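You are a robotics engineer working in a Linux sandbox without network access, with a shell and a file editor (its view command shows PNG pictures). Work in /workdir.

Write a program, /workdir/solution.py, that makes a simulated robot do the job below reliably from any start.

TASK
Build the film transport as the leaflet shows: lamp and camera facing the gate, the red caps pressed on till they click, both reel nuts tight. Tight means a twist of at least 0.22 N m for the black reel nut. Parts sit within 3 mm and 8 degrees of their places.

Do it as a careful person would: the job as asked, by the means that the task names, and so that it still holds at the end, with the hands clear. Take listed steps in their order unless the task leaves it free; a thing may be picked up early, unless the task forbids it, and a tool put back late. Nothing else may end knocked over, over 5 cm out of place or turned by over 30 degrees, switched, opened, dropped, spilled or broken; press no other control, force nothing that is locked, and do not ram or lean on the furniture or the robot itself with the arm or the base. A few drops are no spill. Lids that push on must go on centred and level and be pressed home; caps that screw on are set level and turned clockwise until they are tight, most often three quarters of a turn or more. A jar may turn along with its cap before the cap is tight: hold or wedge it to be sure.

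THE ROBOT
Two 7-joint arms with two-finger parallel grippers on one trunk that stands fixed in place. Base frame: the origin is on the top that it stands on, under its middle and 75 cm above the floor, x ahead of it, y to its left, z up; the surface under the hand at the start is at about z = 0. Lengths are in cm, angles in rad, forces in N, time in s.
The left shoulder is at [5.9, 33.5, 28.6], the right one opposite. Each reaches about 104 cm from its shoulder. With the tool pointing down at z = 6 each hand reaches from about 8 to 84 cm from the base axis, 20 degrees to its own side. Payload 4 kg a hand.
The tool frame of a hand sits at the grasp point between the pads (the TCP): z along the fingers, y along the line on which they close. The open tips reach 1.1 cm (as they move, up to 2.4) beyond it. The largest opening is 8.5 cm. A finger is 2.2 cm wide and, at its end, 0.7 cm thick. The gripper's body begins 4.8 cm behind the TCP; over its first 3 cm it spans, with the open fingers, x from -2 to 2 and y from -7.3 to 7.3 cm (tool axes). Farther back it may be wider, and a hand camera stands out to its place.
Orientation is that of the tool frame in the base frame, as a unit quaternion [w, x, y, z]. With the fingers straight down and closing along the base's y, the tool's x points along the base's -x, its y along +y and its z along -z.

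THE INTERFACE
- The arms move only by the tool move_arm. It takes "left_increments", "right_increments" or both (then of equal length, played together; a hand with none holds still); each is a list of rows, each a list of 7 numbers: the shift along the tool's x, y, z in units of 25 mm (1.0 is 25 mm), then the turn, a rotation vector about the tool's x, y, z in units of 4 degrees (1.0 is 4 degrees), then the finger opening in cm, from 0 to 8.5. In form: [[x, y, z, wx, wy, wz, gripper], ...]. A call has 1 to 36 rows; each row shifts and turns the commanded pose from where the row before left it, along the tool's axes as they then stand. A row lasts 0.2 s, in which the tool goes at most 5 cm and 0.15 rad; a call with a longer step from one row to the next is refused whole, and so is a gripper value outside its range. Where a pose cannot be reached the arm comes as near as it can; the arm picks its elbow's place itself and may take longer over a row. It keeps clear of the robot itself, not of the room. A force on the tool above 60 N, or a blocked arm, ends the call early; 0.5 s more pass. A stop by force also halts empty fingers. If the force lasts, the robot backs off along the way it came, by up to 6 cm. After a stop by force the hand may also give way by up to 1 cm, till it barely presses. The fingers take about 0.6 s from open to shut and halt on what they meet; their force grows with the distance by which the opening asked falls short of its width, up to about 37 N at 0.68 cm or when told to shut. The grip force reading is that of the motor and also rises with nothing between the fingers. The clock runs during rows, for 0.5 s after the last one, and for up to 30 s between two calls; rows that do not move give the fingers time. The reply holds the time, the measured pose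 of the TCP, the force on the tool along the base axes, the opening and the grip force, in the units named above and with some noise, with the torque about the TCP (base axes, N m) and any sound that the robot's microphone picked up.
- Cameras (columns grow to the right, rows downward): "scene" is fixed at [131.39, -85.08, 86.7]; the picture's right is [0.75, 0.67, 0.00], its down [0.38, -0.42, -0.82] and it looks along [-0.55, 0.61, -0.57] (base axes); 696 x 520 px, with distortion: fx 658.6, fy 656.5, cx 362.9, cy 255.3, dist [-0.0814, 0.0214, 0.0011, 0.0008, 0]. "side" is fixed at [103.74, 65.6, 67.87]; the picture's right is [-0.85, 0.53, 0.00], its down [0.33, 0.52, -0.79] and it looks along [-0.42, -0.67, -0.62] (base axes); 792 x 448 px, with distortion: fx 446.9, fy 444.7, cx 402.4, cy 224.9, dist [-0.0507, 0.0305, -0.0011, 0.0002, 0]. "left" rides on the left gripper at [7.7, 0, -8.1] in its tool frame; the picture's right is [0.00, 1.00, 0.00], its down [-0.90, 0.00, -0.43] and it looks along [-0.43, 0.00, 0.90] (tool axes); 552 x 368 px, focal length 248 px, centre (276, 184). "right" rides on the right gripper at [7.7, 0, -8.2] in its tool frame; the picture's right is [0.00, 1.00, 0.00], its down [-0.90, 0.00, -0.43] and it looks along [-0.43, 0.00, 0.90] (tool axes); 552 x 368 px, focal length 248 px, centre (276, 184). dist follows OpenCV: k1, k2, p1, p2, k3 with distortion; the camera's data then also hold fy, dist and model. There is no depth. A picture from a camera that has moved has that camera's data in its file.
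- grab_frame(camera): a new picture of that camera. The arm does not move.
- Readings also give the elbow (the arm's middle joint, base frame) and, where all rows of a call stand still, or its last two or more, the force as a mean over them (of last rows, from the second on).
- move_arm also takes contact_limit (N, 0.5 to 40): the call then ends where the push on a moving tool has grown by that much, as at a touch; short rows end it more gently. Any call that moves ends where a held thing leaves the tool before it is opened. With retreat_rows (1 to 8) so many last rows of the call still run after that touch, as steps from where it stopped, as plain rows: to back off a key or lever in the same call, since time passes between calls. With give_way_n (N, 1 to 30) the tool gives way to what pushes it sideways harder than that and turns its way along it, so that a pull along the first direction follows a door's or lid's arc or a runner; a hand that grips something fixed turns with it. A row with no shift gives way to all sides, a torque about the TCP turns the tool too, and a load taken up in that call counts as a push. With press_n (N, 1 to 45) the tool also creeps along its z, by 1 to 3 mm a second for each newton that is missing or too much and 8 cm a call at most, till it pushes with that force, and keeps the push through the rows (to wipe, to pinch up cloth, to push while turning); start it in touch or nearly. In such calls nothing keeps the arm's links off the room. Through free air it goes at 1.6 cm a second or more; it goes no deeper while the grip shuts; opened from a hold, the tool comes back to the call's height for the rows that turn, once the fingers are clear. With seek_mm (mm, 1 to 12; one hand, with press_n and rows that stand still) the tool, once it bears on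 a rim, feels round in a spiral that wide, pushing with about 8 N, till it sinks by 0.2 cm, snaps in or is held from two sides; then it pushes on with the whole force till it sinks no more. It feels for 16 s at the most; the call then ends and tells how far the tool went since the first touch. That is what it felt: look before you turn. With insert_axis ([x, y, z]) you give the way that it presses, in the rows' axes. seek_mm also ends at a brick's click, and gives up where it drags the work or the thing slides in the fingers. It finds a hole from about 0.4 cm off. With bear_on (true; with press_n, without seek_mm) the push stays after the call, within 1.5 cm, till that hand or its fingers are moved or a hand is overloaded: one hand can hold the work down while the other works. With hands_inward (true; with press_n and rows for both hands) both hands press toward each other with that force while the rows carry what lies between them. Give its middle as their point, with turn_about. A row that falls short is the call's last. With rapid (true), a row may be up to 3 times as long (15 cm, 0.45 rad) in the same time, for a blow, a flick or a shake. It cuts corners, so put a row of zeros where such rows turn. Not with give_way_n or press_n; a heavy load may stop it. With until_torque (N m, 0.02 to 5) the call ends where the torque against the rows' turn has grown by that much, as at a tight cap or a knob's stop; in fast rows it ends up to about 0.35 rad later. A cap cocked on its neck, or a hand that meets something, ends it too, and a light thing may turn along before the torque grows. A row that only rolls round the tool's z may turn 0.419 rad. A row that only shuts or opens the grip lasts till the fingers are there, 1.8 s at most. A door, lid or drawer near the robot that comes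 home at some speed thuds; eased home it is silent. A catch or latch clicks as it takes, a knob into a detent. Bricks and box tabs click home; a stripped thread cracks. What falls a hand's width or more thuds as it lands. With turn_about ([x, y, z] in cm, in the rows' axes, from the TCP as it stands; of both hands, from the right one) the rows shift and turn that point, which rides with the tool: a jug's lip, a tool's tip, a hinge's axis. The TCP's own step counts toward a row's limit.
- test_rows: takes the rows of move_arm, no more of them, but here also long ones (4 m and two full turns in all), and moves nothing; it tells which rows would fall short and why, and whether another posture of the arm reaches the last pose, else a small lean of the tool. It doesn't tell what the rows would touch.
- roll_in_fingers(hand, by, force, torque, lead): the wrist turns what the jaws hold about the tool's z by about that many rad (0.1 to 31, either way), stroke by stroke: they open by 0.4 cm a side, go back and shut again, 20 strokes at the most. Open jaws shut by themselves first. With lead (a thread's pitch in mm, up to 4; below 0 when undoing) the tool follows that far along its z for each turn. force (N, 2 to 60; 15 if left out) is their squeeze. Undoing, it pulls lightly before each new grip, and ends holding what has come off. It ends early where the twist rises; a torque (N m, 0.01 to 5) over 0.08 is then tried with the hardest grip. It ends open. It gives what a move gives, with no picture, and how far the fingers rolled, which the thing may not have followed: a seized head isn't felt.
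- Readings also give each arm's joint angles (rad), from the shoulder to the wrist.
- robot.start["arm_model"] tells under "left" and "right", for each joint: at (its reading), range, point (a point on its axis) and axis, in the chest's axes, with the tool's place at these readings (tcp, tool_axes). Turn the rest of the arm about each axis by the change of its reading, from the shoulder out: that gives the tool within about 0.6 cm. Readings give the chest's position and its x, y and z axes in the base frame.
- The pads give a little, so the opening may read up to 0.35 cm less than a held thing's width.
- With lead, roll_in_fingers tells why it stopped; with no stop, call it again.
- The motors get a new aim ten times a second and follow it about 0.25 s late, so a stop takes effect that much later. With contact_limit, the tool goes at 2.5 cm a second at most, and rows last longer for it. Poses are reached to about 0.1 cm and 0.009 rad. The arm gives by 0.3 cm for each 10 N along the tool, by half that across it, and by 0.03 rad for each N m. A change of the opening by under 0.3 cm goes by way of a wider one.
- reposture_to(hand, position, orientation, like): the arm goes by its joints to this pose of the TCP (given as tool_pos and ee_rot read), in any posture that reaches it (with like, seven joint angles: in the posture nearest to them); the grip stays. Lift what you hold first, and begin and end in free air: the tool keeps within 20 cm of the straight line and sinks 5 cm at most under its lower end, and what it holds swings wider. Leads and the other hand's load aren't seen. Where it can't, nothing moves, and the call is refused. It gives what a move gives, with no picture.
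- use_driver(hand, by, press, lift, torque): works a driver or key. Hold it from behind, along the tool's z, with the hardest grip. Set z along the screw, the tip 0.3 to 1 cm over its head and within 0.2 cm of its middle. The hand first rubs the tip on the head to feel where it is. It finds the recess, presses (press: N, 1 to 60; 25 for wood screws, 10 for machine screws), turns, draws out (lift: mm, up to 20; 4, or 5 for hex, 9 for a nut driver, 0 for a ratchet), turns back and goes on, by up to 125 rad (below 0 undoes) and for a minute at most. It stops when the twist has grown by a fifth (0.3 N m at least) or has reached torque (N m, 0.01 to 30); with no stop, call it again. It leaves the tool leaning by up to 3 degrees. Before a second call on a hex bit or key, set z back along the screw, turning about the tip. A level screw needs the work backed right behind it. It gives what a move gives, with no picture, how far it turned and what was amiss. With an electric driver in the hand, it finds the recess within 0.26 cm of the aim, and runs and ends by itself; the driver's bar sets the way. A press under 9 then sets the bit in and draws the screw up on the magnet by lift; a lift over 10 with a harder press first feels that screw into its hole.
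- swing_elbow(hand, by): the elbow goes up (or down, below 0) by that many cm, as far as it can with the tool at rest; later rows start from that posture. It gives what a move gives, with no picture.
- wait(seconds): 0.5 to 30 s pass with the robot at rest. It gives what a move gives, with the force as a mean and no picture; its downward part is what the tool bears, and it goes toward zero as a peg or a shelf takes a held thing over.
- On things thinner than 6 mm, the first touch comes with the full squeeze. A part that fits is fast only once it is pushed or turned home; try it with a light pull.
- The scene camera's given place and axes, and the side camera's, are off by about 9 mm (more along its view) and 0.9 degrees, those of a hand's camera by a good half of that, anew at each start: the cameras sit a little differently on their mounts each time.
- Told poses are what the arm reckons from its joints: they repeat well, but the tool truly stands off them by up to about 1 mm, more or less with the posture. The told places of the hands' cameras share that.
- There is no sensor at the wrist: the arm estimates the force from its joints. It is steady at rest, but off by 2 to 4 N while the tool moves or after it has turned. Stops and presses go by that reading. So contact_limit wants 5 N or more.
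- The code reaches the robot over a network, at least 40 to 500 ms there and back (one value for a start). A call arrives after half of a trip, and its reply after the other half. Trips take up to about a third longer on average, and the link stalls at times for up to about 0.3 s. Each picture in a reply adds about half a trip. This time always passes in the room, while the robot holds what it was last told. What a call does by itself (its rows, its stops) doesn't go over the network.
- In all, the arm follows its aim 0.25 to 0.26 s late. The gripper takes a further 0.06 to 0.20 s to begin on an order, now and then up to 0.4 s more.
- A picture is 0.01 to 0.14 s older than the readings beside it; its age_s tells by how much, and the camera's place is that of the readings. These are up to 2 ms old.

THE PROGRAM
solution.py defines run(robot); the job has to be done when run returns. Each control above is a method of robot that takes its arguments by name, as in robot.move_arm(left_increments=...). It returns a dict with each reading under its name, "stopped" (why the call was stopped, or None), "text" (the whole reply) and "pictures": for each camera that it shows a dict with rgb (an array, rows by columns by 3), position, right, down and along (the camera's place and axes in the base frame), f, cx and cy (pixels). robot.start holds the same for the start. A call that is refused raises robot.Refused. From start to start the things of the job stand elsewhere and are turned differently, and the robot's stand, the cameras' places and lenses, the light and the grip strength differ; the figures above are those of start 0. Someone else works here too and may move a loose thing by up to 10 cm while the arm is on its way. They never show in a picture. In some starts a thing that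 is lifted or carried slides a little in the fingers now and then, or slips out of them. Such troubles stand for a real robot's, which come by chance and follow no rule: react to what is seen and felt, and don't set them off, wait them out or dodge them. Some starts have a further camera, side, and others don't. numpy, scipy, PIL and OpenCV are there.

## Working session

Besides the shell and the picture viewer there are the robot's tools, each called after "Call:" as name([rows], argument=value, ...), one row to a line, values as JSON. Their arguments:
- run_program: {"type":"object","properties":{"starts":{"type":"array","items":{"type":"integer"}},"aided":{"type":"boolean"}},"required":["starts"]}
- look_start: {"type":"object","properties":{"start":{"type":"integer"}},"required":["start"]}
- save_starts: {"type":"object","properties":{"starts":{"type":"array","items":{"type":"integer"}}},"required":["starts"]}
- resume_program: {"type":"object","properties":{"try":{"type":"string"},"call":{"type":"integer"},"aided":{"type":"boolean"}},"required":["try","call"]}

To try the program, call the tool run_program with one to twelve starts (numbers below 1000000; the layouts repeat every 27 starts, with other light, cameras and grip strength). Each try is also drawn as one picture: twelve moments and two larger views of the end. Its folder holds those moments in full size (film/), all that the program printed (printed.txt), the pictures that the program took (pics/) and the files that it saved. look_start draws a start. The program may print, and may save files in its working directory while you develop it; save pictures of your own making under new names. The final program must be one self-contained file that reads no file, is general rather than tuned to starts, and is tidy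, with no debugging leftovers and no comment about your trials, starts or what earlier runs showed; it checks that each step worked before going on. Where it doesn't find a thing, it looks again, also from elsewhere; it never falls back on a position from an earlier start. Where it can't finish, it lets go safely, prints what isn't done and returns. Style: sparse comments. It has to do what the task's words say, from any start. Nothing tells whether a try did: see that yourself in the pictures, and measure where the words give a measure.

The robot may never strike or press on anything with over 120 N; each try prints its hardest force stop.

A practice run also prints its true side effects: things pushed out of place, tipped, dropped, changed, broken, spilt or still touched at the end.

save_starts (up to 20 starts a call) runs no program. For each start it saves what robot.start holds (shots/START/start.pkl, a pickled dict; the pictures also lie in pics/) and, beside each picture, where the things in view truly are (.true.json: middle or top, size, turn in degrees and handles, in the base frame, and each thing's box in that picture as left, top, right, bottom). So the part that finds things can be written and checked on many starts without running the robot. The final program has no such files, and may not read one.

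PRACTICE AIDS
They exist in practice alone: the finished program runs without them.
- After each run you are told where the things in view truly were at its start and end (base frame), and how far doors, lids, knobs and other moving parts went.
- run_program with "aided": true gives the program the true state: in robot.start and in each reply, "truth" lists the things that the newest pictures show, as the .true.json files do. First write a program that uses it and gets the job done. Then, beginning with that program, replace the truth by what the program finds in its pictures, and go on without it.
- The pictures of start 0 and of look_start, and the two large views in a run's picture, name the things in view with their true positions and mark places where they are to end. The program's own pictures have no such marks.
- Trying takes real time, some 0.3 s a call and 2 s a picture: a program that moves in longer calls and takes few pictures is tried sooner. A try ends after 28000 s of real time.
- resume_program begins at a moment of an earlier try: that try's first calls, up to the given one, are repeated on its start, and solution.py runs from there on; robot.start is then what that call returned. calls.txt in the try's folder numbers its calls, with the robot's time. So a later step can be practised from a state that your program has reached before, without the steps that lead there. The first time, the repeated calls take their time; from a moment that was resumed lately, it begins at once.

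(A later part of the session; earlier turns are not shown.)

```bash
cd /workdir && cat src/c_vision.py src/d_parts.py
```

```text
# ---------------------------------------------------------------- pictures

def sample(image, uv):
    uv = np.asarray(uv, np.float32)
    flat = np.full((-(-uv[..., 0].size // 512) * 512 + 512, 2), -9, np.float32)
    flat[:uv[..., 0].size] = uv.reshape(-1, 2)
    values = cv2.remap(image, flat.reshape(-1, 512, 2), None, cv2.INTER_LINEAR)
    return values.reshape((-1,) + image.shape[2:])[:uv[..., 0].size].reshape(uv.shape[:-1] + image.shape[2:])


def blur(image, sigma):
    return cv2.GaussianBlur(np.asarray(image, np.float32), (0, 0), sigma)


def ramp(value, low, high):
    return np.clip((value - low) / (high - low), 0, 1)


class View:
    """A picture from a hand camera, with what its own fingers cover."""

    def __init__(self, picture, camera, opening):
        self.rgb, self.camera, self.opening = np.asarray(picture["rgb"], np.uint8), camera, opening
        self.focal, self.middle = picture["f"], np.array([picture["cx"], picture["cy"]]) - 0.5
        self.told = told_pose(picture)
        self.tool = self.told @ inverse(camera.mount)
        self.place()

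    def place(self):
        self.pose = self.told @ self.camera.correction
        self.free = np.zeros(self.rgb.shape[:2], np.uint8)
        self.free[3:-3, 3:-3] = 255
        for solid in finger_solids(self.opening):
            hull = cv2.convexHull(self.project(moved(self.tool, solid.skin(99))).astype(np.int32))
            cv2.fillConvexPoly(self.free, hull, 0)
            cv2.polylines(self.free, [hull], True, 0, 5)
        self.brightness = np.median(self.rgb.max(-1)[self.free > 0])

    @property
    def eye(self):
        return self.pose[:3, 3]

    def local(self, points):
        return (points - self.eye) @ self.pose[:3, :3]

    def project(self, points):
        q = self.local(points)
        return q[..., :2] / np.maximum(q[..., 2:], 0.1) * self.focal + self.middle

    def scale(self, point):
        """Pixels per cm at a point."""
        return self.focal / max(self.local(point)[2], 1)

    def shows(self, points, blockers=()):
        shown = sample(self.free, self.project(points)) == 255
        for body in blockers:
            shown &= ~body.hides(points, self.eye)
        return shown

    def across(self, points, tangents):
        """Where edge points appear, and the edge's normal there."""
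        uv = self.project(points)
        t = unit(self.project(points + 0.01 * tangents) - uv)
        return uv, np.stack([t[..., 1], -t[..., 0]], -1)

    def pull(self, points, normals):
        """How a point's shift along a normal in the picture depends on its shift in the room."""
        q = self.local(points)
        g = np.c_[normals, -np.sum(normals * q[:, :2], 1) / q[:, 2]] * self.focal / q[:, 2:]
        return g @ self.pose[:3, :3].T

    def edge_strength(self, uv, normals):
        gx, gy, level = (sample(image, uv) for image in slopes(self))
        nx, ny = normals[..., :1], normals[..., 1:]
        return (np.linalg.norm(gx * nx + gy * ny, axis=-1) - np.linalg.norm(gx * ny - gy * nx, axis=-1)) / (5 + level)

    def colours(self, points=None):
        """Hue, saturation, and brightness against the rest of the picture, at some points or in every pixel."""
        rgb = self.rgb if points is None else sample(self.rgb, self.project(points))
        rgb = np.float32(rgb * self.camera.gains / self.brightness)
        return cv2.cvtColor(rgb.reshape(1, -1, 3), cv2.COLOR_RGB2HSV).reshape(rgb.shape) if rgb.size else rgb

    def line_strength(self, uv, normals):
        return sample(red_lines(self), uv)


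def told_pose(picture):
    u, _, vt = np.linalg.svd(np.c_[picture["right"], picture["down"], picture["along"]])
    return pose(picture["position"], u @ vt)


@lru_cache(8)
def slopes(view):
    image = blur(view.rgb, 0.6)
    level = 0.07 * blur(image.max(-1), 2)
    return cv2.Sobel(image, -1, 1, 0, scale=1 / 8), cv2.Sobel(image, -1, 0, 1, scale=1 / 8), level


@lru_cache(8)
def edge_field(view):
    """Per pixel, an edge's direction as the cosine and sine of twice its angle, and its clearness."""
    gx, gy, level = slopes(view)
    xx, yy, xy = (np.einsum("ijk,ijk->ij", a, b) for a, b in ((gx, gx), (gy, gy), (gx, gy)))
    clearness = ramp(np.sqrt(xx + yy) / (5 + level), 0.25, 1) * (view.free > 0)
    return np.dstack([xx - yy, 2 * xy, xx + yy]) * (clearness / (xx + yy + 1e-6))[..., None]


@lru_cache(8)
def red_lines(view):
    red, green = view.rgb[..., 0] + 5.0, view.rgb[..., 1] + 5.0
    redness = np.log(red / green)
    return blur((blur(green, 1.9) - blur(green, 0.8)) / 5 * ramp(blur(redness, 1) - blur(redness, 4), 0.01, 0.03), 0.5)


def nearest_peaks(strength, uv, normals, reach):
    """Looks along each normal for the feature: its offset in pixels and how clear it is, from 0 to 1."""
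    offsets = np.arange(-np.ceil(2 * reach) - 1, np.ceil(2 * reach) + 2) / 2
    r = strength(uv[:, None] + offsets[:, None] * normals[:, None], normals[:, None])
    before, here, after = r[:, :-2], r[:, 1:-1], r[:, 2:]
    peak = np.where((here >= before) & (here > after), np.maximum(here, 0), 0)
    pick = np.arange(len(uv)), np.argmax(np.sqrt(peak) * np.exp(-(offsets[1:-1] / reach) ** 2), 1)
    bend = np.minimum(before[pick] - 2 * here[pick] + after[pick], -1e-6)
    fine = np.clip(0.25 * (before[pick] - after[pick]) / bend, -0.25, 0.25)
    return offsets[1:-1][pick[1]] + fine, ramp(peak[pick], 0.2, 1)


def robust_step(jacobian, offsets, weights, width, stiffness, strain):
    """The step that best closes the offsets, against a prior with this stiffness and present strain."""
    step = np.zeros(jacobian.shape[1])
    for scale in (2 * width, width, width):
        w = weights / (1 + ((offsets - jacobian @ step) / scale) ** 2)
        step = np.linalg.solve(jacobian.T @ (jacobian * w[:, None]) + stiffness,
                               jacobian.T @ (w * offsets) - stiffness @ strain)
    return step


def nudged(T, step):
    return pose(T[:3, 3] + step[:3], rot(step[3:]) @ T[:3, :3])


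def difference(T, reference):
    return np.r_[T[:3, 3] - reference[:3, 3], rotvec(T[:3, :3] @ reference[:3, :3].T)]


def springs(shift, turn, axes=np.eye(3)):
    """The stiffness of a prior that allows these shifts along and turns about the axes."""
    both = np.kron(np.eye(2), axes)
    return both @ np.diag(1 / np.r_[np.ones(3) * shift, np.ones(3) * turn] ** 2) @ both.T


# ---------------------------------------------------------------- the deck, and the cameras' true places

def film_path_marks():
    points, tangents = [], []
    for side in (-1, 1):
        corners = np.c_[FILM_PATH * (1, side), np.full(len(FILM_PATH), DECK_TOP)]
        for a, b in zip(corners, corners[1:]):
            for t in spaced(np.linalg.norm(b - a) / 2 - 0.1, 0.35):
                points.append((a + b) / 2 + t * unit(b - a))
                tangents.append(unit(b - a))
    return np.array(points), np.array(tangents)


PATH_MARKS = film_path_marks()
RIM_MARKS = tuple(np.concatenate(a) for a in zip(*[rim.edges(0.4) for rim in POCKET_RIMS]))


def spot_deck(view):
    """Roughly where the deck is: a warm rectangle on the cold mat."""
    xs, ys = np.arange(30, 85, 0.25), np.arange(-38, 38, 0.25)
    grid = np.stack(np.meshgrid(xs, ys, [DECK_TOP], indexing="ij"), -1)[:, :, 0]
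    shown = view.shows(grid)
    warmth = sample(blur(np.log((view.rgb[..., 0] + 5.0) / (view.rgb[..., 2] + 5.0)), 1), view.project(grid))
    cold, warm = np.percentile(warmth[shown], [15, 85])
    warmth = np.float32(shown * np.clip((2 * warmth - cold - warm) / (warm - cold + 1e-6) * 2, -1, 1))
    window = np.stack(np.meshgrid(*[np.arange(-88, 89) / 4] * 2, [0], indexing="ij"), -1)[:, :, 0]
    found = []
    for yaw in rad(np.arange(-24, 25, 2)):
        beyond = (np.abs(window @ rot(Z * yaw)) - DECK.half)[..., :2].max(-1)
        template = np.select([beyond < -3, beyond < 0, beyond < 2.5], [0.2, 1, -1])
        match = cv2.filter2D(warmth, -1, template, borderType=cv2.BORDER_CONSTANT)
        i, j = np.unravel_index(match.argmax(), match.shape)
        found.append((match[i, j], xs[i], ys[j], yaw))
    _, x, y, yaw = max(found)
    return pose((x, y, 0), rot(Z * yaw))


def deck_matches(view, deck, reach, blockers=()):
    """The deck's marks that a view shows: points in the deck's frame, where they appear, normals and weights."""
    found = []
    for (points, tangents), strength in ((PATH_MARKS, view.line_strength), (RIM_MARKS, view.edge_strength)):
        shown = view.shows(moved(deck, points), blockers)
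        uv, normals = view.across(moved(deck, points[shown]), turned(deck, tangents[shown]))
        offsets, weights = nearest_peaks(strength, uv, normals, reach)
        found.append((points[shown], uv + offsets[:, None] * normals, normals, weights))
    return [np.concatenate(a) for a in zip(*found)]


def fit_deck(view, guess, stiffness, reaches, blockers=()):
    """The deck's pose as one view has it, and how many of its marks agree."""
    deck = guess
    for reach in reaches:
        points, uv, normals, weights = deck_matches(view, deck, reach, blockers)
        points = moved(deck, points)
        offsets, g = np.sum((uv - view.project(points)) * normals, 1), view.pull(points, normals)
        deck = nudged(deck, robust_step(np.c_[g, np.cross(points - deck[:3, 3], g)], offsets, weights, reach / 4,
                                        stiffness, difference(deck, guess)))
    return deck, np.sum(weights * (np.abs(offsets) < 0.7))


class Camera:
    """A hand camera: its told mount, the correction to that, and its colour balance."""

    def __init__(self, mount):
        self.mount, self.correction, self.gains = mount, np.eye(4), np.ones(3, np.float32)

    def calibrate(self, views):
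        """Solves for the correction from several views of the deck. Returns the deck's pose, or None."""
        seen = []
        for view in views:
            deck, agreeing = fit_deck(view, spot_deck(view), springs(1, (0.01, 0.01, 0.03)), (12, 9, 6, 4, 3, 2, 2))
            if agreeing > 70:
                seen.append((view, deck, deck_matches(view, deck, 1.5)))
        if len(seen) < len(views) - 1:
            return None
        start = seen[0][1]
        guess = pose(start[:3, 3] * (1, 1, 0), rot(Z * rotvec(start[:3, :3])[2]))

        def unpack(x):
            return nudged(np.eye(4), x[:6]), nudged(guess, np.r_[x[6:8], 0, 0, 0, x[8]]), x[9:].reshape(-1, 6)

        def misfit(x):
            correction, deck, slack = unpack(x)
            rows = [x[:3] / 0.6, x[3:6] / 0.012, slack[:, :3].ravel() / 0.03, slack[:, 3:].ravel() / 0.001]
            for (view, _, (points, uv, normals, weights)), s in zip(seen, slack):
                view.pose = nudged(view.told @ correction, s)
                rows.append(np.arcsinh(weights * np.sum((uv - view.project(moved(deck, points))) * normals, 1) / 0.4))
            return np.concatenate(rows)

        self.correction, deck, _ = unpack(least_squares(misfit, np.zeros(9 + 6 * len(seen)), x_scale="jac").x)
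        for view in views:
            view.place()
        bare = moved(deck, box((-3, 1), 6, (DECK_TOP, DECK_TOP)).skin(0.5))
        colour = np.median(np.concatenate([sample(v.rgb, v.project(bare))[v.shows(bare)] for v, _, _ in seen]), 0)
        self.gains = np.float32(DECK_COLOUR / colour * colour.mean() / DECK_COLOUR.mean())
        return deck


# ---------------------------------------------------------------- finding the parts

HUES = {"red": (1, 12, 0.42), "orange": (22, 9, 0.5), "yellow": (48, 13, 0.45), "green": (135, 25, 0.28),
        "teal": (180, 15, 0.27), "blue": (220, 15, 0.28), "purple": (272, 25, 0.2)}
GREYS = {"black": (0.68, 0.48), "pale": (0.85, 1.2), "dull": (1.2, 0.85), "metal": (0.35, 0.55)}
RESTING = springs((0.5, 0.5, 0.005), (0.001, 0.001, 0.3))
LOOSE = springs(0.5, 0.3)


def tint(colours, name):
    hue, saturation, value = np.moveaxis(colours, -1, 0)
    if name in GREYS:
        return ramp(saturation, 0.35, 0.25) * ramp(value, *GREYS[name])
    middle, width, least = HUES[name]
    return ramp(abs((hue - middle + 180) % 360 - 180), width + 3, width - 3) * ramp(saturation - least, -0.06, 0.06)


def edge_matches(view, shape, T, reach, blockers):
    """The shape's edge points that a view shows, how their shift tells in it, their offsets and weights."""
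    points, shown = shape.outline(moved(inverse(T), view.eye))
    points = moved(T, points)
    shown[shown] = view.shows(points[shown], blockers)
    uv, normals = view.across(points[shown], turned(T, shape.tangents[shown]))
    return (points[shown], view.pull(points[shown], normals), *nearest_peaks(view.edge_strength, uv, normals, reach))


def in_the_way(bodies, view, shape, T):
    return [body for body in bodies if body.between(view.eye, T[:3, 3], shape.size)]


def fit_shape(views, shape, guess, stiffness, bodies=(), reaches=(0.4, 0.3, 0.2, 0.15), start=None):
    """The pose near the guess at which the shape's edges lie on those of the pictures."""
    T = guess if start is None else start
    blockers = [in_the_way(bodies, view, shape, guess) for view in views]
    for reach in reaches:
        found = [edge_matches(view, shape, T, max(2, reach * view.scale(T[:3, 3])), b) for view, b in zip(views, blockers)]
        points, g, offsets, weights = (np.concatenate(a) for a in zip(*found))
        T = nudged(T, robust_step(np.c_[g, np.cross(points - T[:3, 3], g)], offsets, 0.15 * weights, 0.3 + 3 * reach,
                                  stiffness, difference(T, guess)))
    return T


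class Evidence:
    """What pictures say of a shape at a pose. `quality` runs from 0 to 1; `weight` tells rival poses apart."""

    def __init__(self, views, shape, T, bodies=()):
        shown, borne, tints = np.zeros(6), np.zeros(6), [[0]]
        for view in views:
            blockers, scale = in_the_way(bodies, view, shape, T), view.scale(T[:3, 3])
            points, g, offsets, weights = edge_matches(view, shape, T, max(2.5, 0.2 * scale), blockers)
            offsets = offsets - g @ robust_step(g, offsets, weights, 1, np.eye(3) / 0.05 ** 2, np.zeros(3))
            outward = g * np.sign(np.sum(g * (points - T[:3, 3]), 1))[:, None] @ views[0].pose[:3, :3]
            sector = np.round(np.arctan2(outward[:, 1], outward[:, 0]) / rad(60)).astype(int) % 6
            shown += np.bincount(sector, None, 6)
            borne += np.bincount(sector, np.sqrt(weights) * np.exp(-(offsets / (0.6 + 0.05 * scale)) ** 2), 6)
            for colour, spots in shape.patches:
                spots = moved(T, spots[~shape.hides(spots, moved(inverse(T), view.eye))])
                tints.append(tint(view.colours(spots[view.shows(spots, blockers)]), colour))
        self.colour = np.concatenate(tints).mean()
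        self.quality = np.exp(np.log((borne + 0.1) / (shown + 1)).mean()) * min(1, 0.2 + 2 * self.colour)
        if shape.patches[0][0] in HUES:
            self.quality += 0.2 * self.colour
        self.weight = borne.sum() - shown.sum() * (0.65 - 0.45 * self.colour)


def best_shifts(views, shape, poses, shifts):
    """Slides each pose by each shift over the pictures' edges; gives each pose at its best, the best first."""
    scores = np.zeros((len(poses), len(shifts)))
    centre = poses[:, :3, 3].mean(0)
    for view in views:
        field = blur(edge_field(view)[..., :2], 0.14 * view.scale(centre))
        slides = np.float32(view.project(centre + shifts) - view.project(centre))[:, None]
        points, shown = shape.outline((inverse(poses) @ np.r_[view.eye, 1])[:, :3])
        uv, normals = view.across(moved(poses, points), turned(poses, shape.tangents))
        colour, spots = shape.patches[0]
        tinted, spots = tint(view.colours(), colour), view.project(moved(poses, spots[::len(spots) // 40 + 1]))
        for i, keep in enumerate(shown):
            scores[i] += 3 * sample(tinted, np.float32(spots[i]) + slides).mean(1)
            nx, ny = normals[i, keep].T
            found = sample(field, np.float32(uv[i, keep]) + slides).reshape(len(shifts), -1)
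            scores[i] += found @ np.c_[nx * nx - ny * ny, 2 * nx * ny].ravel() / np.sqrt(keep.sum())
    return shifted(poses, shifts[scores.argmax(1)])[np.argsort(-scores.max(1))]


def share_shown(view, kind, point, blockers):
    return view.shows(point + np.array([X, Y, -X, -Y, Z / 2, 0 * Z]) * kind.shape.size * 0.8, blockers).mean()


def rest_turns(kind):
    return [rot(rad(np.r_[rest, 0.0])) for rest in kind.rests]


def standing(kind, xy, rotation, level):
    return pose((*xy, level - (kind.shape.skin @ rotation[2]).min()), rotation)


@dataclass(eq=False)
class Part(Body):
    kind: Kind
    views: list
    resting: bool
    place: Place = None
    studied: bool = False

    @property
    def tilt(self):
        return min(angle((self.pose @ likeness)[:3, 2], Z) for likeness in self.kind.likenesses)


class Bench:
    """What is known of the deck and of the parts around and on it."""

    def __init__(self, deck):
        self.deck, self.parts, self.gone = deck, [], []

    def fixtures(self):
        return [Body(shape, self.deck @ T) for shape, T in FIXTURES]

    def bodies(self, *but):
        return self.fixtures() + [part for part in self.parts if part not in but]

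    def loose(self, *kinds):
        return [part for part in self.parts if not part.place and part.kind in (kinds or KINDS)]

    def forget(self, part):
        self.parts.remove(part)
        self.gone.append(part)

    def move_deck(self, deck):
        for part in self.parts:
            if part.place:
                part.pose = deck @ inverse(self.deck) @ part.pose
        self.deck = deck

    def level(self, points):
        local = moved(inverse(self.deck), points * (1, 1, 0) + 0.5 * Z)
        return np.select([DECK.distance(local) < 0, MAT.distance(local) < 0], [DECK_TOP, MAT_TOP], 0.0)

    def supports(self, kind, point):
        """The levels on which a part near a point may rest, each with the tilt that it would have there."""
        around = turned(self.deck, np.array([X, Y, -X, -Y]))
        levels = self.level(point + around * (kind.shape.size + 1))
        found = [(level, np.eye(3)) for level in set(levels)]
        for way, level in zip(around, levels):
            if level < self.level(point - way * (kind.shape.size + 1)):
                found += [(level, rot(np.cross(Z, way) * rad(tilt))) for tilt in (11, 24, 37, 50)]
        return found

    def settle(self, kind, T):
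        """The pose flat on a level that T is close to, if there is one."""
        for likeness, rest in itertools.product(kind.likenesses, rest_turns(kind)):
            up = likeness[:3, :3] @ rest[2]
            if kind.round:
                up = np.r_[unit(T[2, :2]) * np.linalg.norm(up[:2]), up[2]]
            tilt = swing(T[:3, :3] @ up, Z)
            for level in (0, MAT_TOP, DECK_TOP):
                flat = standing(kind, T[:2, 3], rot(tilt) @ T[:3, :3], level)
                if np.linalg.norm(tilt) < 0.04 + 0.16 / kind.shape.size and abs(flat[2, 3] - T[2, 3]) < 0.28:
                    return flat

    def refine(self, kind, T, views, bodies):
        T = fit_shape(views, kind.shape, T, LOOSE, bodies)
        flat = self.settle(kind, T)
        T = fit_shape(views, kind.shape, *((T, LOOSE) if flat is None else (flat, RESTING)), bodies, (0.2, 0.15))
        return Part(kind.shape, T, kind, views, flat is not None)

    def locate(self, kind, point, views, bodies):
        """The likeliest part of this kind near a point, and the evidence for it."""
        worth = [share_shown(view, kind, point, bodies[:2]) ** 3 * view.scale(point) * unit(view.eye - point)[2]
                 for view in views]
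        views = [views[i] for i in np.argsort(worth)[::-1][:4] if worth[i] > 0.2 * max(worth)]
        if not views:
            return None
        poses = []
        for (level, tilt), rest in itertools.product(self.supports(kind, point), rest_turns(kind)):
            yaws = [0] if kind.round and abs(rest[2, 2]) > 0.99 else rad(np.arange(0, 360, 15))
            for yaw in yaws:
                T = standing(kind, point[:2], tilt @ rot(Z * yaw) @ rest, level)
                poses.append(shifted(T, -turned(T, kind.shape.solids[0].centre) * (1, 1, 0)))
        shifts = np.array(list(itertools.product(covering(1.5, 0.3), covering(1.5, 0.3), [0])))
        poses = best_shifts(views[:3], kind.shape, np.array(poses), shifts)[:4 if kind.round else 10]
        parts = [self.refine(kind, T, views, bodies) for T in poses]
        return max(((part, Evidence(views, kind.shape, part.pose, bodies)) for part in parts), key=lambda f: f[1].weight)

    def missing(self, kind):
        return kind.count - sum(part.kind is kind for part in self.parts)

    def cues(self, views, kinds):
        """A grid over the table, and for each kind a map of where the pictures hint at it."""
        grid = np.stack(np.meshgrid(np.arange(22, 86, 0.25), np.arange(-66, 62, 0.25), [0], indexing="ij"), -1)[:, :, 0]
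        local = moved(inverse(self.deck), grid) - Z
        on_table = (TABLE.distance(local) < 0.5) & (LABEL.distance(local) > 0)
        grid[..., 2] = self.level(grid) + 1.3
        total, cues = np.zeros(on_table.shape), {kind: np.zeros(on_table.shape) for kind in kinds}
        for view in views:
            shown = on_table & view.shows(grid) & (unit(view.eye - grid)[..., 2] > 0.5)
            shown[shown] = view.shows(grid[shown], self.fixtures()[:2])
            weight = unit(view.eye - grid[shown])[:, 2] ** 8
            colours, field = view.colours(grid[shown]), sample(blur(edge_field(view), 5), view.project(grid[shown]))
            curved = 4 * (field[:, 2] - np.linalg.norm(field[:, :2], axis=1))
            total[shown] += weight
            for kind in kinds:
                cues[kind][shown] += weight * (tint(colours, kind.colour) if kind.colour in (*HUES, "black") else curved)
        return grid, {kind: cue / (total + 1e-6) for kind, cue in cues.items()}

    def search(self, views, *former):
        """Adds the missing parts that these views show, trying also where some were before."""
        grid, cues = self.cues(views, [kind for kind in KINDS if self.missing(kind)])
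        for kind, cue in cues.items():
            for body in self.bodies()[1:]:
                hinted = cue > 0.05
                cue[hinted] *= np.all([body.distance(grid[hinted] + z * Z) > 0.35 for z in (-1.1, 0, 1.5)], 0)
            cue = blur(cue, min(0.6 * kind.width, 2))
            found = [self.locate(kind, moved(part.pose, kind.shape.solids[0].centre), views, self.bodies())
                     for part in former if part.kind is kind]
            for _ in range(self.missing(kind) + (2 if kind.colour in HUES else 7)):
                if cue.max() < 0.12:
                    break
                point = grid[np.unravel_index(cue.argmax(), cue.shape)]
                cue[np.linalg.norm((grid - point)[..., :2], axis=-1) < 0.8 * kind.width] = 0
                found.append(self.locate(kind, point, views, self.bodies()))
                trace(2, "try", kind.name, point, found[-1] and (found[-1][0].position, round(found[-1][1].quality, 2), round(found[-1][1].colour, 2)))
            for part, evidence in sorted(filter(None, found), key=lambda f: -f[1].quality):
                if self.missing(kind) and evidence.quality > 0.4 and self.plausible(part, evidence):
                    self.parts.append(part)
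                    trace(1, "found", kind.name, part.position, round(np.degrees(part.tilt)), round(evidence.quality, 2), part=part, evidence=evidence)

    def plausible(self, part, evidence):
        skin = moved(part.pose, part.shape.skin * 0.7)
        if any((body.distance(skin) < 0).mean() > 0.1 for body in self.bodies()):
            return False
        twin = {WHITE_ROLLER: SPROCKET, SPROCKET: WHITE_ROLLER}.get(part.kind)
        return not (twin and self.missing(twin) and Evidence(part.views, twin.shape, part.pose).colour > evidence.colour)

    def follow(self, view, point):
        """Checks the loose parts near a point against a new view, and forgets those that have gone."""
        for part in self.loose():
            others = self.bodies(part)
            if np.linalg.norm(part.position - point) > 16 or share_shown(view, part.kind, part.position, others) < 0.8:
                continue
            stiffness = RESTING if part.resting else springs((0.5, 0.5, 0.02), (0.01, 0.01, 0.03))
            T = fit_shape([view], part.shape, part.pose, stiffness, others)
            trace(2, "follow", part.kind.name, T[:3, 3] - part.position, round(Evidence([view], part.shape, T, others).quality, 2))
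            if Evidence([view], part.shape, T, others).quality < 0.28:
                self.forget(part)
                trace(1, "lost", part.kind.name, part.position, round(Evidence([view], part.shape, T, others).quality, 2))
            elif np.linalg.norm(part.position - point) < 7:
                part.pose = T

    def follow_deck(self, view, *others):
        """Finds the deck anew by its marks and the parts on it, for it may slide. Tells whether the view shows it."""
        bodies = self.bodies()[2:] + list(others)
        fitted = [part for part in self.parts if part.place]
        for guess, reaches in ((self.deck, (0.45, 0.3, 0.2, 0.15, 0.1)), (None, (1.2, 0.9, 0.6, 0.4, 0.3, 0.2, 0.15, 0.1))):
            deck = guess = spot_deck(view) if guess is None else guess
            for reach in np.maximum(np.array(reaches) * min(view.scale(deck[:3, 3] + DECK_TOP * Z), 20), 2):
                slide = deck @ inverse(self.deck)
                points, uv, normals, weights = deck_matches(view, deck, reach, bodies)
                points, marks = moved(deck, points), len(points)
                found = [(points, view.pull(points, normals), np.sum((uv - view.project(points)) * normals, 1), weights)]
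                for part in fitted:
                    blockers = in_the_way(self.bodies(part) + list(others), view, part.shape, part.pose)
                    *match, weights = edge_matches(view, part.shape, slide @ part.pose, reach, blockers)
                    found.append((*match, 0.3 * weights))
                points, g, offsets, weights = (np.concatenate(a) for a in zip(*found))
                deck = nudged(deck, robust_step(np.c_[g, np.cross(points - deck[:3, 3], g)], offsets, weights, reach / 3,
                                                springs((0.5, 0.5, 1e-4), (1e-5, 1e-5, 0.02)), difference(deck, guess)))
            agreeing = (weights > 0.1) & (np.abs(offsets) < 1)
            trace(1, "deck", difference(deck, self.deck)[[0, 1, 5]] * (1, 1, 57), marks, round(agreeing[:marks].mean(), 2), len(agreeing), round(agreeing.mean(), 2))
            if agreeing.sum() > max(20, 0.4 * len(agreeing)):
                self.move_deck(deck)
                return True
        return False
```

```bash
cd /workdir && cat src/e_arm.py src/f_plan.py
```

```text
# ---------------------------------------------------------------- the arms

DOWN = np.diag([1.0, -1, -1])
OPEN = 8.5
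UPPER_ARM, FOREARM, HAND_LENGTH = 42.08, 31.43, 30.95
ELBOW_UP = [0, 0.4, 0, 1.4, 0, 1.3, 0]


class Setback(Exception):
    """A step did not work."""


def lean_and_yaw(rotation):
    x, z = rotation[..., 0], rotation[..., 2]
    level = x - (z - Z) * (x[..., 2] / (z[..., 2] - 1 - 1e-9))[..., None]
    return swing(-Z, z), np.arctan2(level[..., 1], level[..., 0])


def hand_pose(position, yaw=0.0, lean=np.zeros(3)):
    return pose(position, rot(lean) @ rot(Z * yaw) @ DOWN)


class Arm:
    """One arm. `aim` mirrors the commanded pose, from which the robot counts its rows."""

    def __init__(self, robot, name, side):
        self.robot, self.name, self.side, self.reply = robot, name, side, robot.start
        self.shoulder = np.array([5.9, 33.5 * side, 28.6])
        self.home = hand_pose((47, 41 * side, 28))
        self.aim, self.opening, self.heard = self.tool, OPEN, ""
        self.camera = Camera(inverse(self.tool) @ told_pose(self.picture()))

    def read(self, key):
        return np.array(self.reply[f"{self.name}_{key}"], float)

    @property
    def tool(self):
        return pose(self.read("tool_pos"), Rotation.from_quat(np.roll(self.read("ee_rot"), -1)).as_matrix())

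    @property
    def width(self):
        return float(self.read("grip_width"))

    def picture(self):
        return self.robot.grab_frame(camera=self.name)["pictures"][self.name]

    def look(self):
        return View(self.picture(), self.camera, self.width)

    def bearing(self, T):
        out = T[..., :3, 3] - self.shoulder
        return np.arctan2(out[..., 1], out[..., 0])

    def joints(self, T):
        """Where elbow and wrist are for a tool pose, with the elbow up."""
        wrist = T[..., :3, 3] - HAND_LENGTH * T[..., :3, 2]
        span, out = np.linalg.norm(wrist - self.shoulder, axis=-1, keepdims=True), unit(wrist - self.shoulder)
        along = np.minimum((span ** 2 + UPPER_ARM ** 2 - FOREARM ** 2) / (2 * span), UPPER_ARM)
        return self.shoulder + along * out + np.sqrt(UPPER_ARM ** 2 - along ** 2) * unit(Z - out * out[..., 2:]), wrist

    def strain(self, T):
        """How awkward tool poses are for the arm; infinite out of reach."""
        elbow, wrist = self.joints(T)
        lean, yaw = lean_and_yaw(T[..., :3, :3])
        lean, roll = np.linalg.norm(lean, axis=-1), np.abs(wrap(yaw - self.bearing(T)))
        span = np.linalg.norm(wrist + np.maximum(13 - T[..., 2, 3:], 0) * Z - self.shoulder, axis=-1)
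        bend = angle(wrist - elbow, T[..., :3, 2])
        cost = (lean / 0.45) ** 2 + lean + 0.5 * (roll / 2.5) ** 2 + 2 * ramp(span, 66, 71) + 2 * ramp(bend, 0.25, 0)
        able = (lean < 1) & (roll < 3) & (span < 71) & (span > 27) & (bend < 1.9) & (wrist[..., 0] > 20)
        return np.where(able, cost, np.inf)

    def over(self, position, roll=0.0):
        """A pose at a position that leans out only as far as the reach asks for."""
        bearing = self.bearing(pose(position))
        poses = [hand_pose(position, bearing + roll, rot(Z * bearing) @ -Y * rad(lean)) for lean in range(-15, 50, 5)]
        return min(poses[::-1], key=self.strain)

    def line(self, a, b, step=4.5, arc=0.13):
        """Poses from a to b that turn the way round which the wrist allows."""
        (lean_a, yaw_a), (lean_b, yaw_b) = lean_and_yaw(a[:3, :3]), lean_and_yaw(b[:3, :3])
        turn = wrap(yaw_b - self.bearing(b)) - wrap(yaw_a - self.bearing(a)) + self.bearing(b) - self.bearing(a)
        if abs(wrap(turn)) < 0.25:
            turn = wrap(turn)
        count = max(np.linalg.norm((b - a)[:3, 3]) / step, np.hypot(turn, np.linalg.norm(lean_b - lean_a)) / arc)
        return [hand_pose(a[:3, 3] + t * (b - a)[:3, 3], yaw_a + t * turn, lean_a + t * (lean_b - lean_a))
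                for t in np.linspace(0, 1, int(count) + 2)[1:]]

    def rows(self, poses):
        steps = [inverse(a) @ b for a, b in zip([self.aim] + poses, poses)]
        rows = [np.r_[s[:3, 3] / 2.5, rotvec(s[:3, :3]) / rad(4), self.opening].round(6).tolist() for s in steps]
        return {f"{self.name}_increments": rows}

    def call(self, control, **arguments):
        self.reply = getattr(self.robot, control)(**arguments)
        self.heard += " ".join(line for line in self.reply["text"].splitlines() if line.startswith("heard"))
        trace(2, control, arm=self, arguments=arguments)
        return self.reply["stopped"]

    def play(self, poses, **options):
        """Sends the tool through the poses, a row for each. Returns why it stopped, if it did."""
        for start in range(0, len(poses), 36):
            batch = poses[start:start + 36]
            stopped = self.call("move_arm", **self.rows(batch), **options)
            self.aim = self.tool if stopped or "press_n" in options else batch[-1]
            if stopped:
                return stopped

    def go(self, *targets, step=4.5, **options):
        return self.play([T for a, b in zip((self.aim,) + targets, targets) for T in self.line(a, b, step)], **options)

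    def fly(self, *targets):
        """Moves through free air and comes to rest at the last target."""
        for _ in range(3):
            poses = [T for a, b in zip((self.aim,) + targets, targets) for T in self.line(a, b)]
            stopped = self.play(poses + poses[-1:] * 2)
            if stopped:
                raise Setback(f"the {self.name} arm stopped: {stopped}")
            error = difference(self.tool, self.aim)
            if np.linalg.norm(error[:3]) < 0.17 and np.linalg.norm(error[3:]) < 0.016:
                self.aim = nudged(self.aim, 0.4 * error)
                return
            trace(1, "resync", error)
            self.aim, targets = self.tool, (shifted(targets[-1], 0.4 * Z), targets[-1])
        if np.linalg.norm(error[:3]) > 0.35 or np.linalg.norm(error[3:]) > 0.04:
            raise Setback(f"the {self.name} arm falls short")

    def reaches(self, T):
        above = shifted(T, max(14 - T[2, 3], 0) * Z)
        return "short" not in self.robot.test_rows(**self.rows(self.line(self.aim, above, 12, 0.4) + [T]))["text"]

    def grip(self, opening):
        self.opening = float(min(opening, OPEN))
        self.play([self.aim])

    def press(self, force, **options):
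        self.play([self.aim] * 4, press_n=force, **options)

    def feel_down(self, force):
        self.press(force, seek_mm=4, insert_axis=(-self.aim[2, :3]).tolist())

    def unwind(self):
        """Brings the arm, well clear of everything, into the posture in which its wrist turns freely both ways."""
        for goal in ((*self.aim[:2, 3], max(self.aim[2, 3], 20)), (50, 35 * self.side, 34)):
            self.go(pose(goal, self.aim[:3, :3]))
        T = hand_pose((50, 37 * self.side, 32))
        self.call("reposture_to", hand=self.name, position=T[:3, 3].tolist(), like=ELBOW_UP,
                  orientation=np.roll(Rotation.from_matrix(T[:3, :3]).as_quat(), 1).tolist())
        self.aim = self.tool
        self.fly(self.home)


# ---------------------------------------------------------------- choosing a grasp

TRAVEL_HEIGHT = 10.5
SPARE_OPENINGS = (2.0, 0.9)
LEAST_GAP = 0.13


@lru_cache(None)
def fingers(opening, wider=0.0):
    return Shape(*finger_solids(opening, wider), step=0.6)


def spins(step=15):
    return pose(rotation=rot(np.outer(rad(np.arange(0, 360, step)), Z)))


def likenesses(kind, T):
    """The poses that look the same as T."""
    if kind.round:
        T = T @ pose(rotation=rot(Z * np.arctan2(T[2, 1], T[2, 0] + 0.02))) @ spins()
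    return np.reshape([T @ likeness for likeness in kind.likenesses], (-1, 4, 4))


@lru_cache(None)
def grasps(kind):
    """Tool poses in a part's frame, with the width held and a cost that grows as the hold gets slighter."""
    found = []
    for face, axis, cost in kind.holds:
        closing, width, half = np.eye(3)[axis], 2 * face.half[axis], face.half[2 if axis < 2 else 0]
        tip, hand = tip_reach(width), fingers(width + 0.5)
        spots = face.centre + np.array(list(itertools.product(*[spaced(h, h / 4 + 1e-3) for h in face.half * (1 - closing)])))
        anchors, asides = ([0], [-0.45, 0, 0.45]) if half < 1.5 else ([1.1 - half, 0, half - 1.1], [0])
        depths = np.linspace(-0.3, min(half, 1.3), 9 if kind.round else 5)
        approaches = [X] if axis == 2 else rot(np.outer(rad(np.arange(-180, 180, 7.5)), closing)) @ -Z
        for z, way in itertools.product(approaches, [1] if kind.round else [1, -1]):
            axes = np.c_[np.cross(way * closing, z), way * closing, z]
            G = pose([face.centre + anchor * Z + axes @ (aside, 0, depth - tip)
                      for anchor, aside, depth in itertools.product(anchors, asides, depths)], axes)
            local = moved(inverse(G), spots)
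            inside = np.minimum(1.1 - np.abs(local[..., 0]), tip - local[..., 2])
            share = ramp(inside, 0, 0.4).mean(1) * max(1, half / 1.3) * max(1, face.half[int(axis != 1)] / 0.9)
            free = hand.distance(moved(inverse(G), kind.shape.skin[::2])).min(1) > 0.1
            costs = cost + 2.5 * np.maximum(1 - share, 0) + 0.5 * np.minimum(np.abs(local[..., 0].mean(1)), 0.5)
            found += [(T, width, c) for T, c in zip(G[free & (share > 0.25)], costs[free & (share > 0.25)])]
    return [np.array(column) for column in zip(*found)]


def leaflet_gap(bench, arm, T):
    leaflet, (elbow, wrist) = bench.fixtures()[1], arm.joints(T)
    links = np.r_[np.linspace(arm.shoulder, elbow, 15), np.linspace(elbow, wrist, 12)]
    return min(leaflet.distance(links).min() - 4, leaflet.distance(moved(T, np.r_[HAND_BODY.skin, fingers(OPEN).skin])).min())


class Clutter:
    """What a hand has to keep clear of."""

    def __init__(self, bench, *but):
        self.bench, self.ground = bench, Body(Shape(TABLE, MAT, step=50), bench.deck)
        self.points = np.concatenate([moved(body.pose, body.shape.skin) for body in bench.bodies(*but)])

    def crowding(self, arm, T, width):
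        """A cost for gripping or letting go at a pose, and the opening to come and go with."""
        points = moved(inverse(T), self.points[np.linalg.norm(self.points - T[:3, 3], axis=1) < 17])
        body = min(HAND_BODY.distance(points).min(initial=9), self.ground.distance(moved(T, HAND_BODY.skin)).min(),
                   leaflet_gap(self.bench, arm, T) - 0.7)
        if body < 0.5:
            return np.inf, OPEN
        points = points[(np.abs(points[:, 1]) < 9) & (np.abs(points[:, 0]) < 7)]
        points = np.concatenate([points - rise * T[2, :3] for rise in (0, 1.2, 3)])
        choices = []
        for extra, spare in enumerate(SPARE_OPENINGS):
            hand = fingers(width, min(spare, OPEN - width))
            gap, ground = hand.distance(points).min(initial=9), self.ground.distance(moved(T, hand.skin)).min()
            cost = 0.8 * extra + 2 * ramp(gap, 0.7, 0.1) ** 2 + ramp(ground, 0.25, 0.1) + ramp(body, 2, 0.5)
            choices.append((cost if min(gap, ground) > LEAST_GAP else np.inf, min(width + spare, OPEN)))
            if gap > 0.45:
                break
        return min(choices)


@dataclass
class Transfer:
    """One arm's way to take a part and set it down at `goal`."""
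    arm: Arm
    cost: float
    grasp: np.ndarray
    width: float
    likeness: np.ndarray
    goal: np.ndarray
    openings: list


def plan_transfer(arm, part, goals, clutter, goal_costs=0.0, most_lean=1.0, variety=0.0, limit=np.inf):
    """The cheapest transfer to any of the goal poses, or None. Only promising grasps get the costly checks."""
    G, widths, costs = grasps(part.kind)
    ends, tables, openings = (likenesses(part.kind, part.pose), goals), [], ({}, {})
    for poses, extra, lean in zip(ends, (0.0, goal_costs), (1.0, most_lean)):
        table = np.full((len(poses), len(G)), np.inf)
        i, g = np.nonzero((poses[:, 2, :3] @ G[:, :3, 2].T < -np.cos(lean)) & np.isfinite(costs))
        T = poses[i] @ G[g]
        corners = [np.c_[np.full(len(g), x), y * (widths[g] / 2 + 0.75), tip_reach(widths[g])]
                   for x in (-1.1, 1.1) for y in (-1, 1)]
        aground = clutter.ground.distance(moved(T, np.stack(corners, 1))).min(1) < LEAST_GAP
        table[i, g] = np.where(aground, np.inf, arm.strain(T))
        tables.append(table + (extra + np.random.uniform(0, variety, len(poses)))[:, None])
        costs = np.where(np.isfinite(table.min(0)), costs, np.inf)
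    for _ in range(2500):
        totals = costs + tables[0].min(0) + tables[1].min(0)
        g = totals.argmin()
        if not totals[g] < limit:
            return None
        picks = [table[:, g].argmin() for table in tables]
        for i, poses, table, opening in zip(picks, ends, tables, openings):
            if (i, g) not in opening:
                cost, opening[i, g] = clutter.crowding(arm, poses[i] @ G[g], widths[g])
                table[i, g] += cost
                break
        else:
            short = [end for end in (0, 1) if not arm.reaches(ends[end][picks[end]] @ G[g])]
            if not short:
                return Transfer(arm, totals[g], G[g], widths[g], inverse(part.pose) @ ends[0][picks[0]], goals[picks[1]],
                                [opening[i, g] for i, opening in zip(picks, openings)])
            for end in short:
                trace(1, "unreachable", arm.name, (ends[end][picks[end]] @ G[g])[:3].ravel())
                alike = np.einsum("sab,gbc,ac->sg", ends[end][:, :3, :3], G[:, :3, :3], (ends[end][picks[end]] @ G[g])[:3, :3],
                                  optimize=True)
                tables[end][alike > 1 + 2 * np.cos(rad(12))] = np.inf


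def best_transfer(arms, part, goals, clutter, **limits):
    best = None
    for arm in sorted(arms, key=lambda arm: -arm.side * part.position[1]):
        best = plan_transfer(arm, part, goals, clutter, limit=best.cost - 0.3 if best else np.inf, **limits) or best
    return best


def free_spots(bench, part, near):
    """Roomy spots on the mat close to a point, with their costs."""
    spots = moved(bench.deck, box((-9, 14), 29, (MAT_TOP + 0.5, MAT_TOP + 0.5)).skin(2.0))
    room = np.min([body.distance(spots) for body in bench.bodies(part)], 0) - part.shape.size
    costs = np.where(room > 1, np.linalg.norm(spots - near, axis=1) / 12 + 2 * ramp(room, 5, 1), np.inf)
    found = []
    while len(found) < 4 and np.isfinite(costs.min()):
        found.append((spots[costs.argmin()], costs.min()))
        costs[np.linalg.norm(spots - found[-1][0], axis=1) < 6] = np.inf
    return found


def plan_set_down(arms, bench, part, rests, variety):
    """A transfer to a free spot on the mat. A part laid on its side gets its foot pointing away from the robot."""
    near = np.array([min(part.position[0], 54), 26 * np.sign(part.position[1] - bench.deck[1, 3]) + bench.deck[1, 3], 0])
    goals, costs = [], []
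    for (spot, cost), rest, spin in itertools.product(free_spots(bench, part, near), rests, spins(20)):
        goal = standing(part.kind, spot[:2], spin[:3, :3] @ rest, MAT_TOP)
        if abs(goal[2, 2]) > 0.9 or goal[0, 2] < -0.45:
            goals.append(goal)
            costs.append(cost)
    if goals:
        return best_transfer(arms, part, np.array(goals), Clutter(bench, part), goal_costs=np.array(costs), variety=variety)
```

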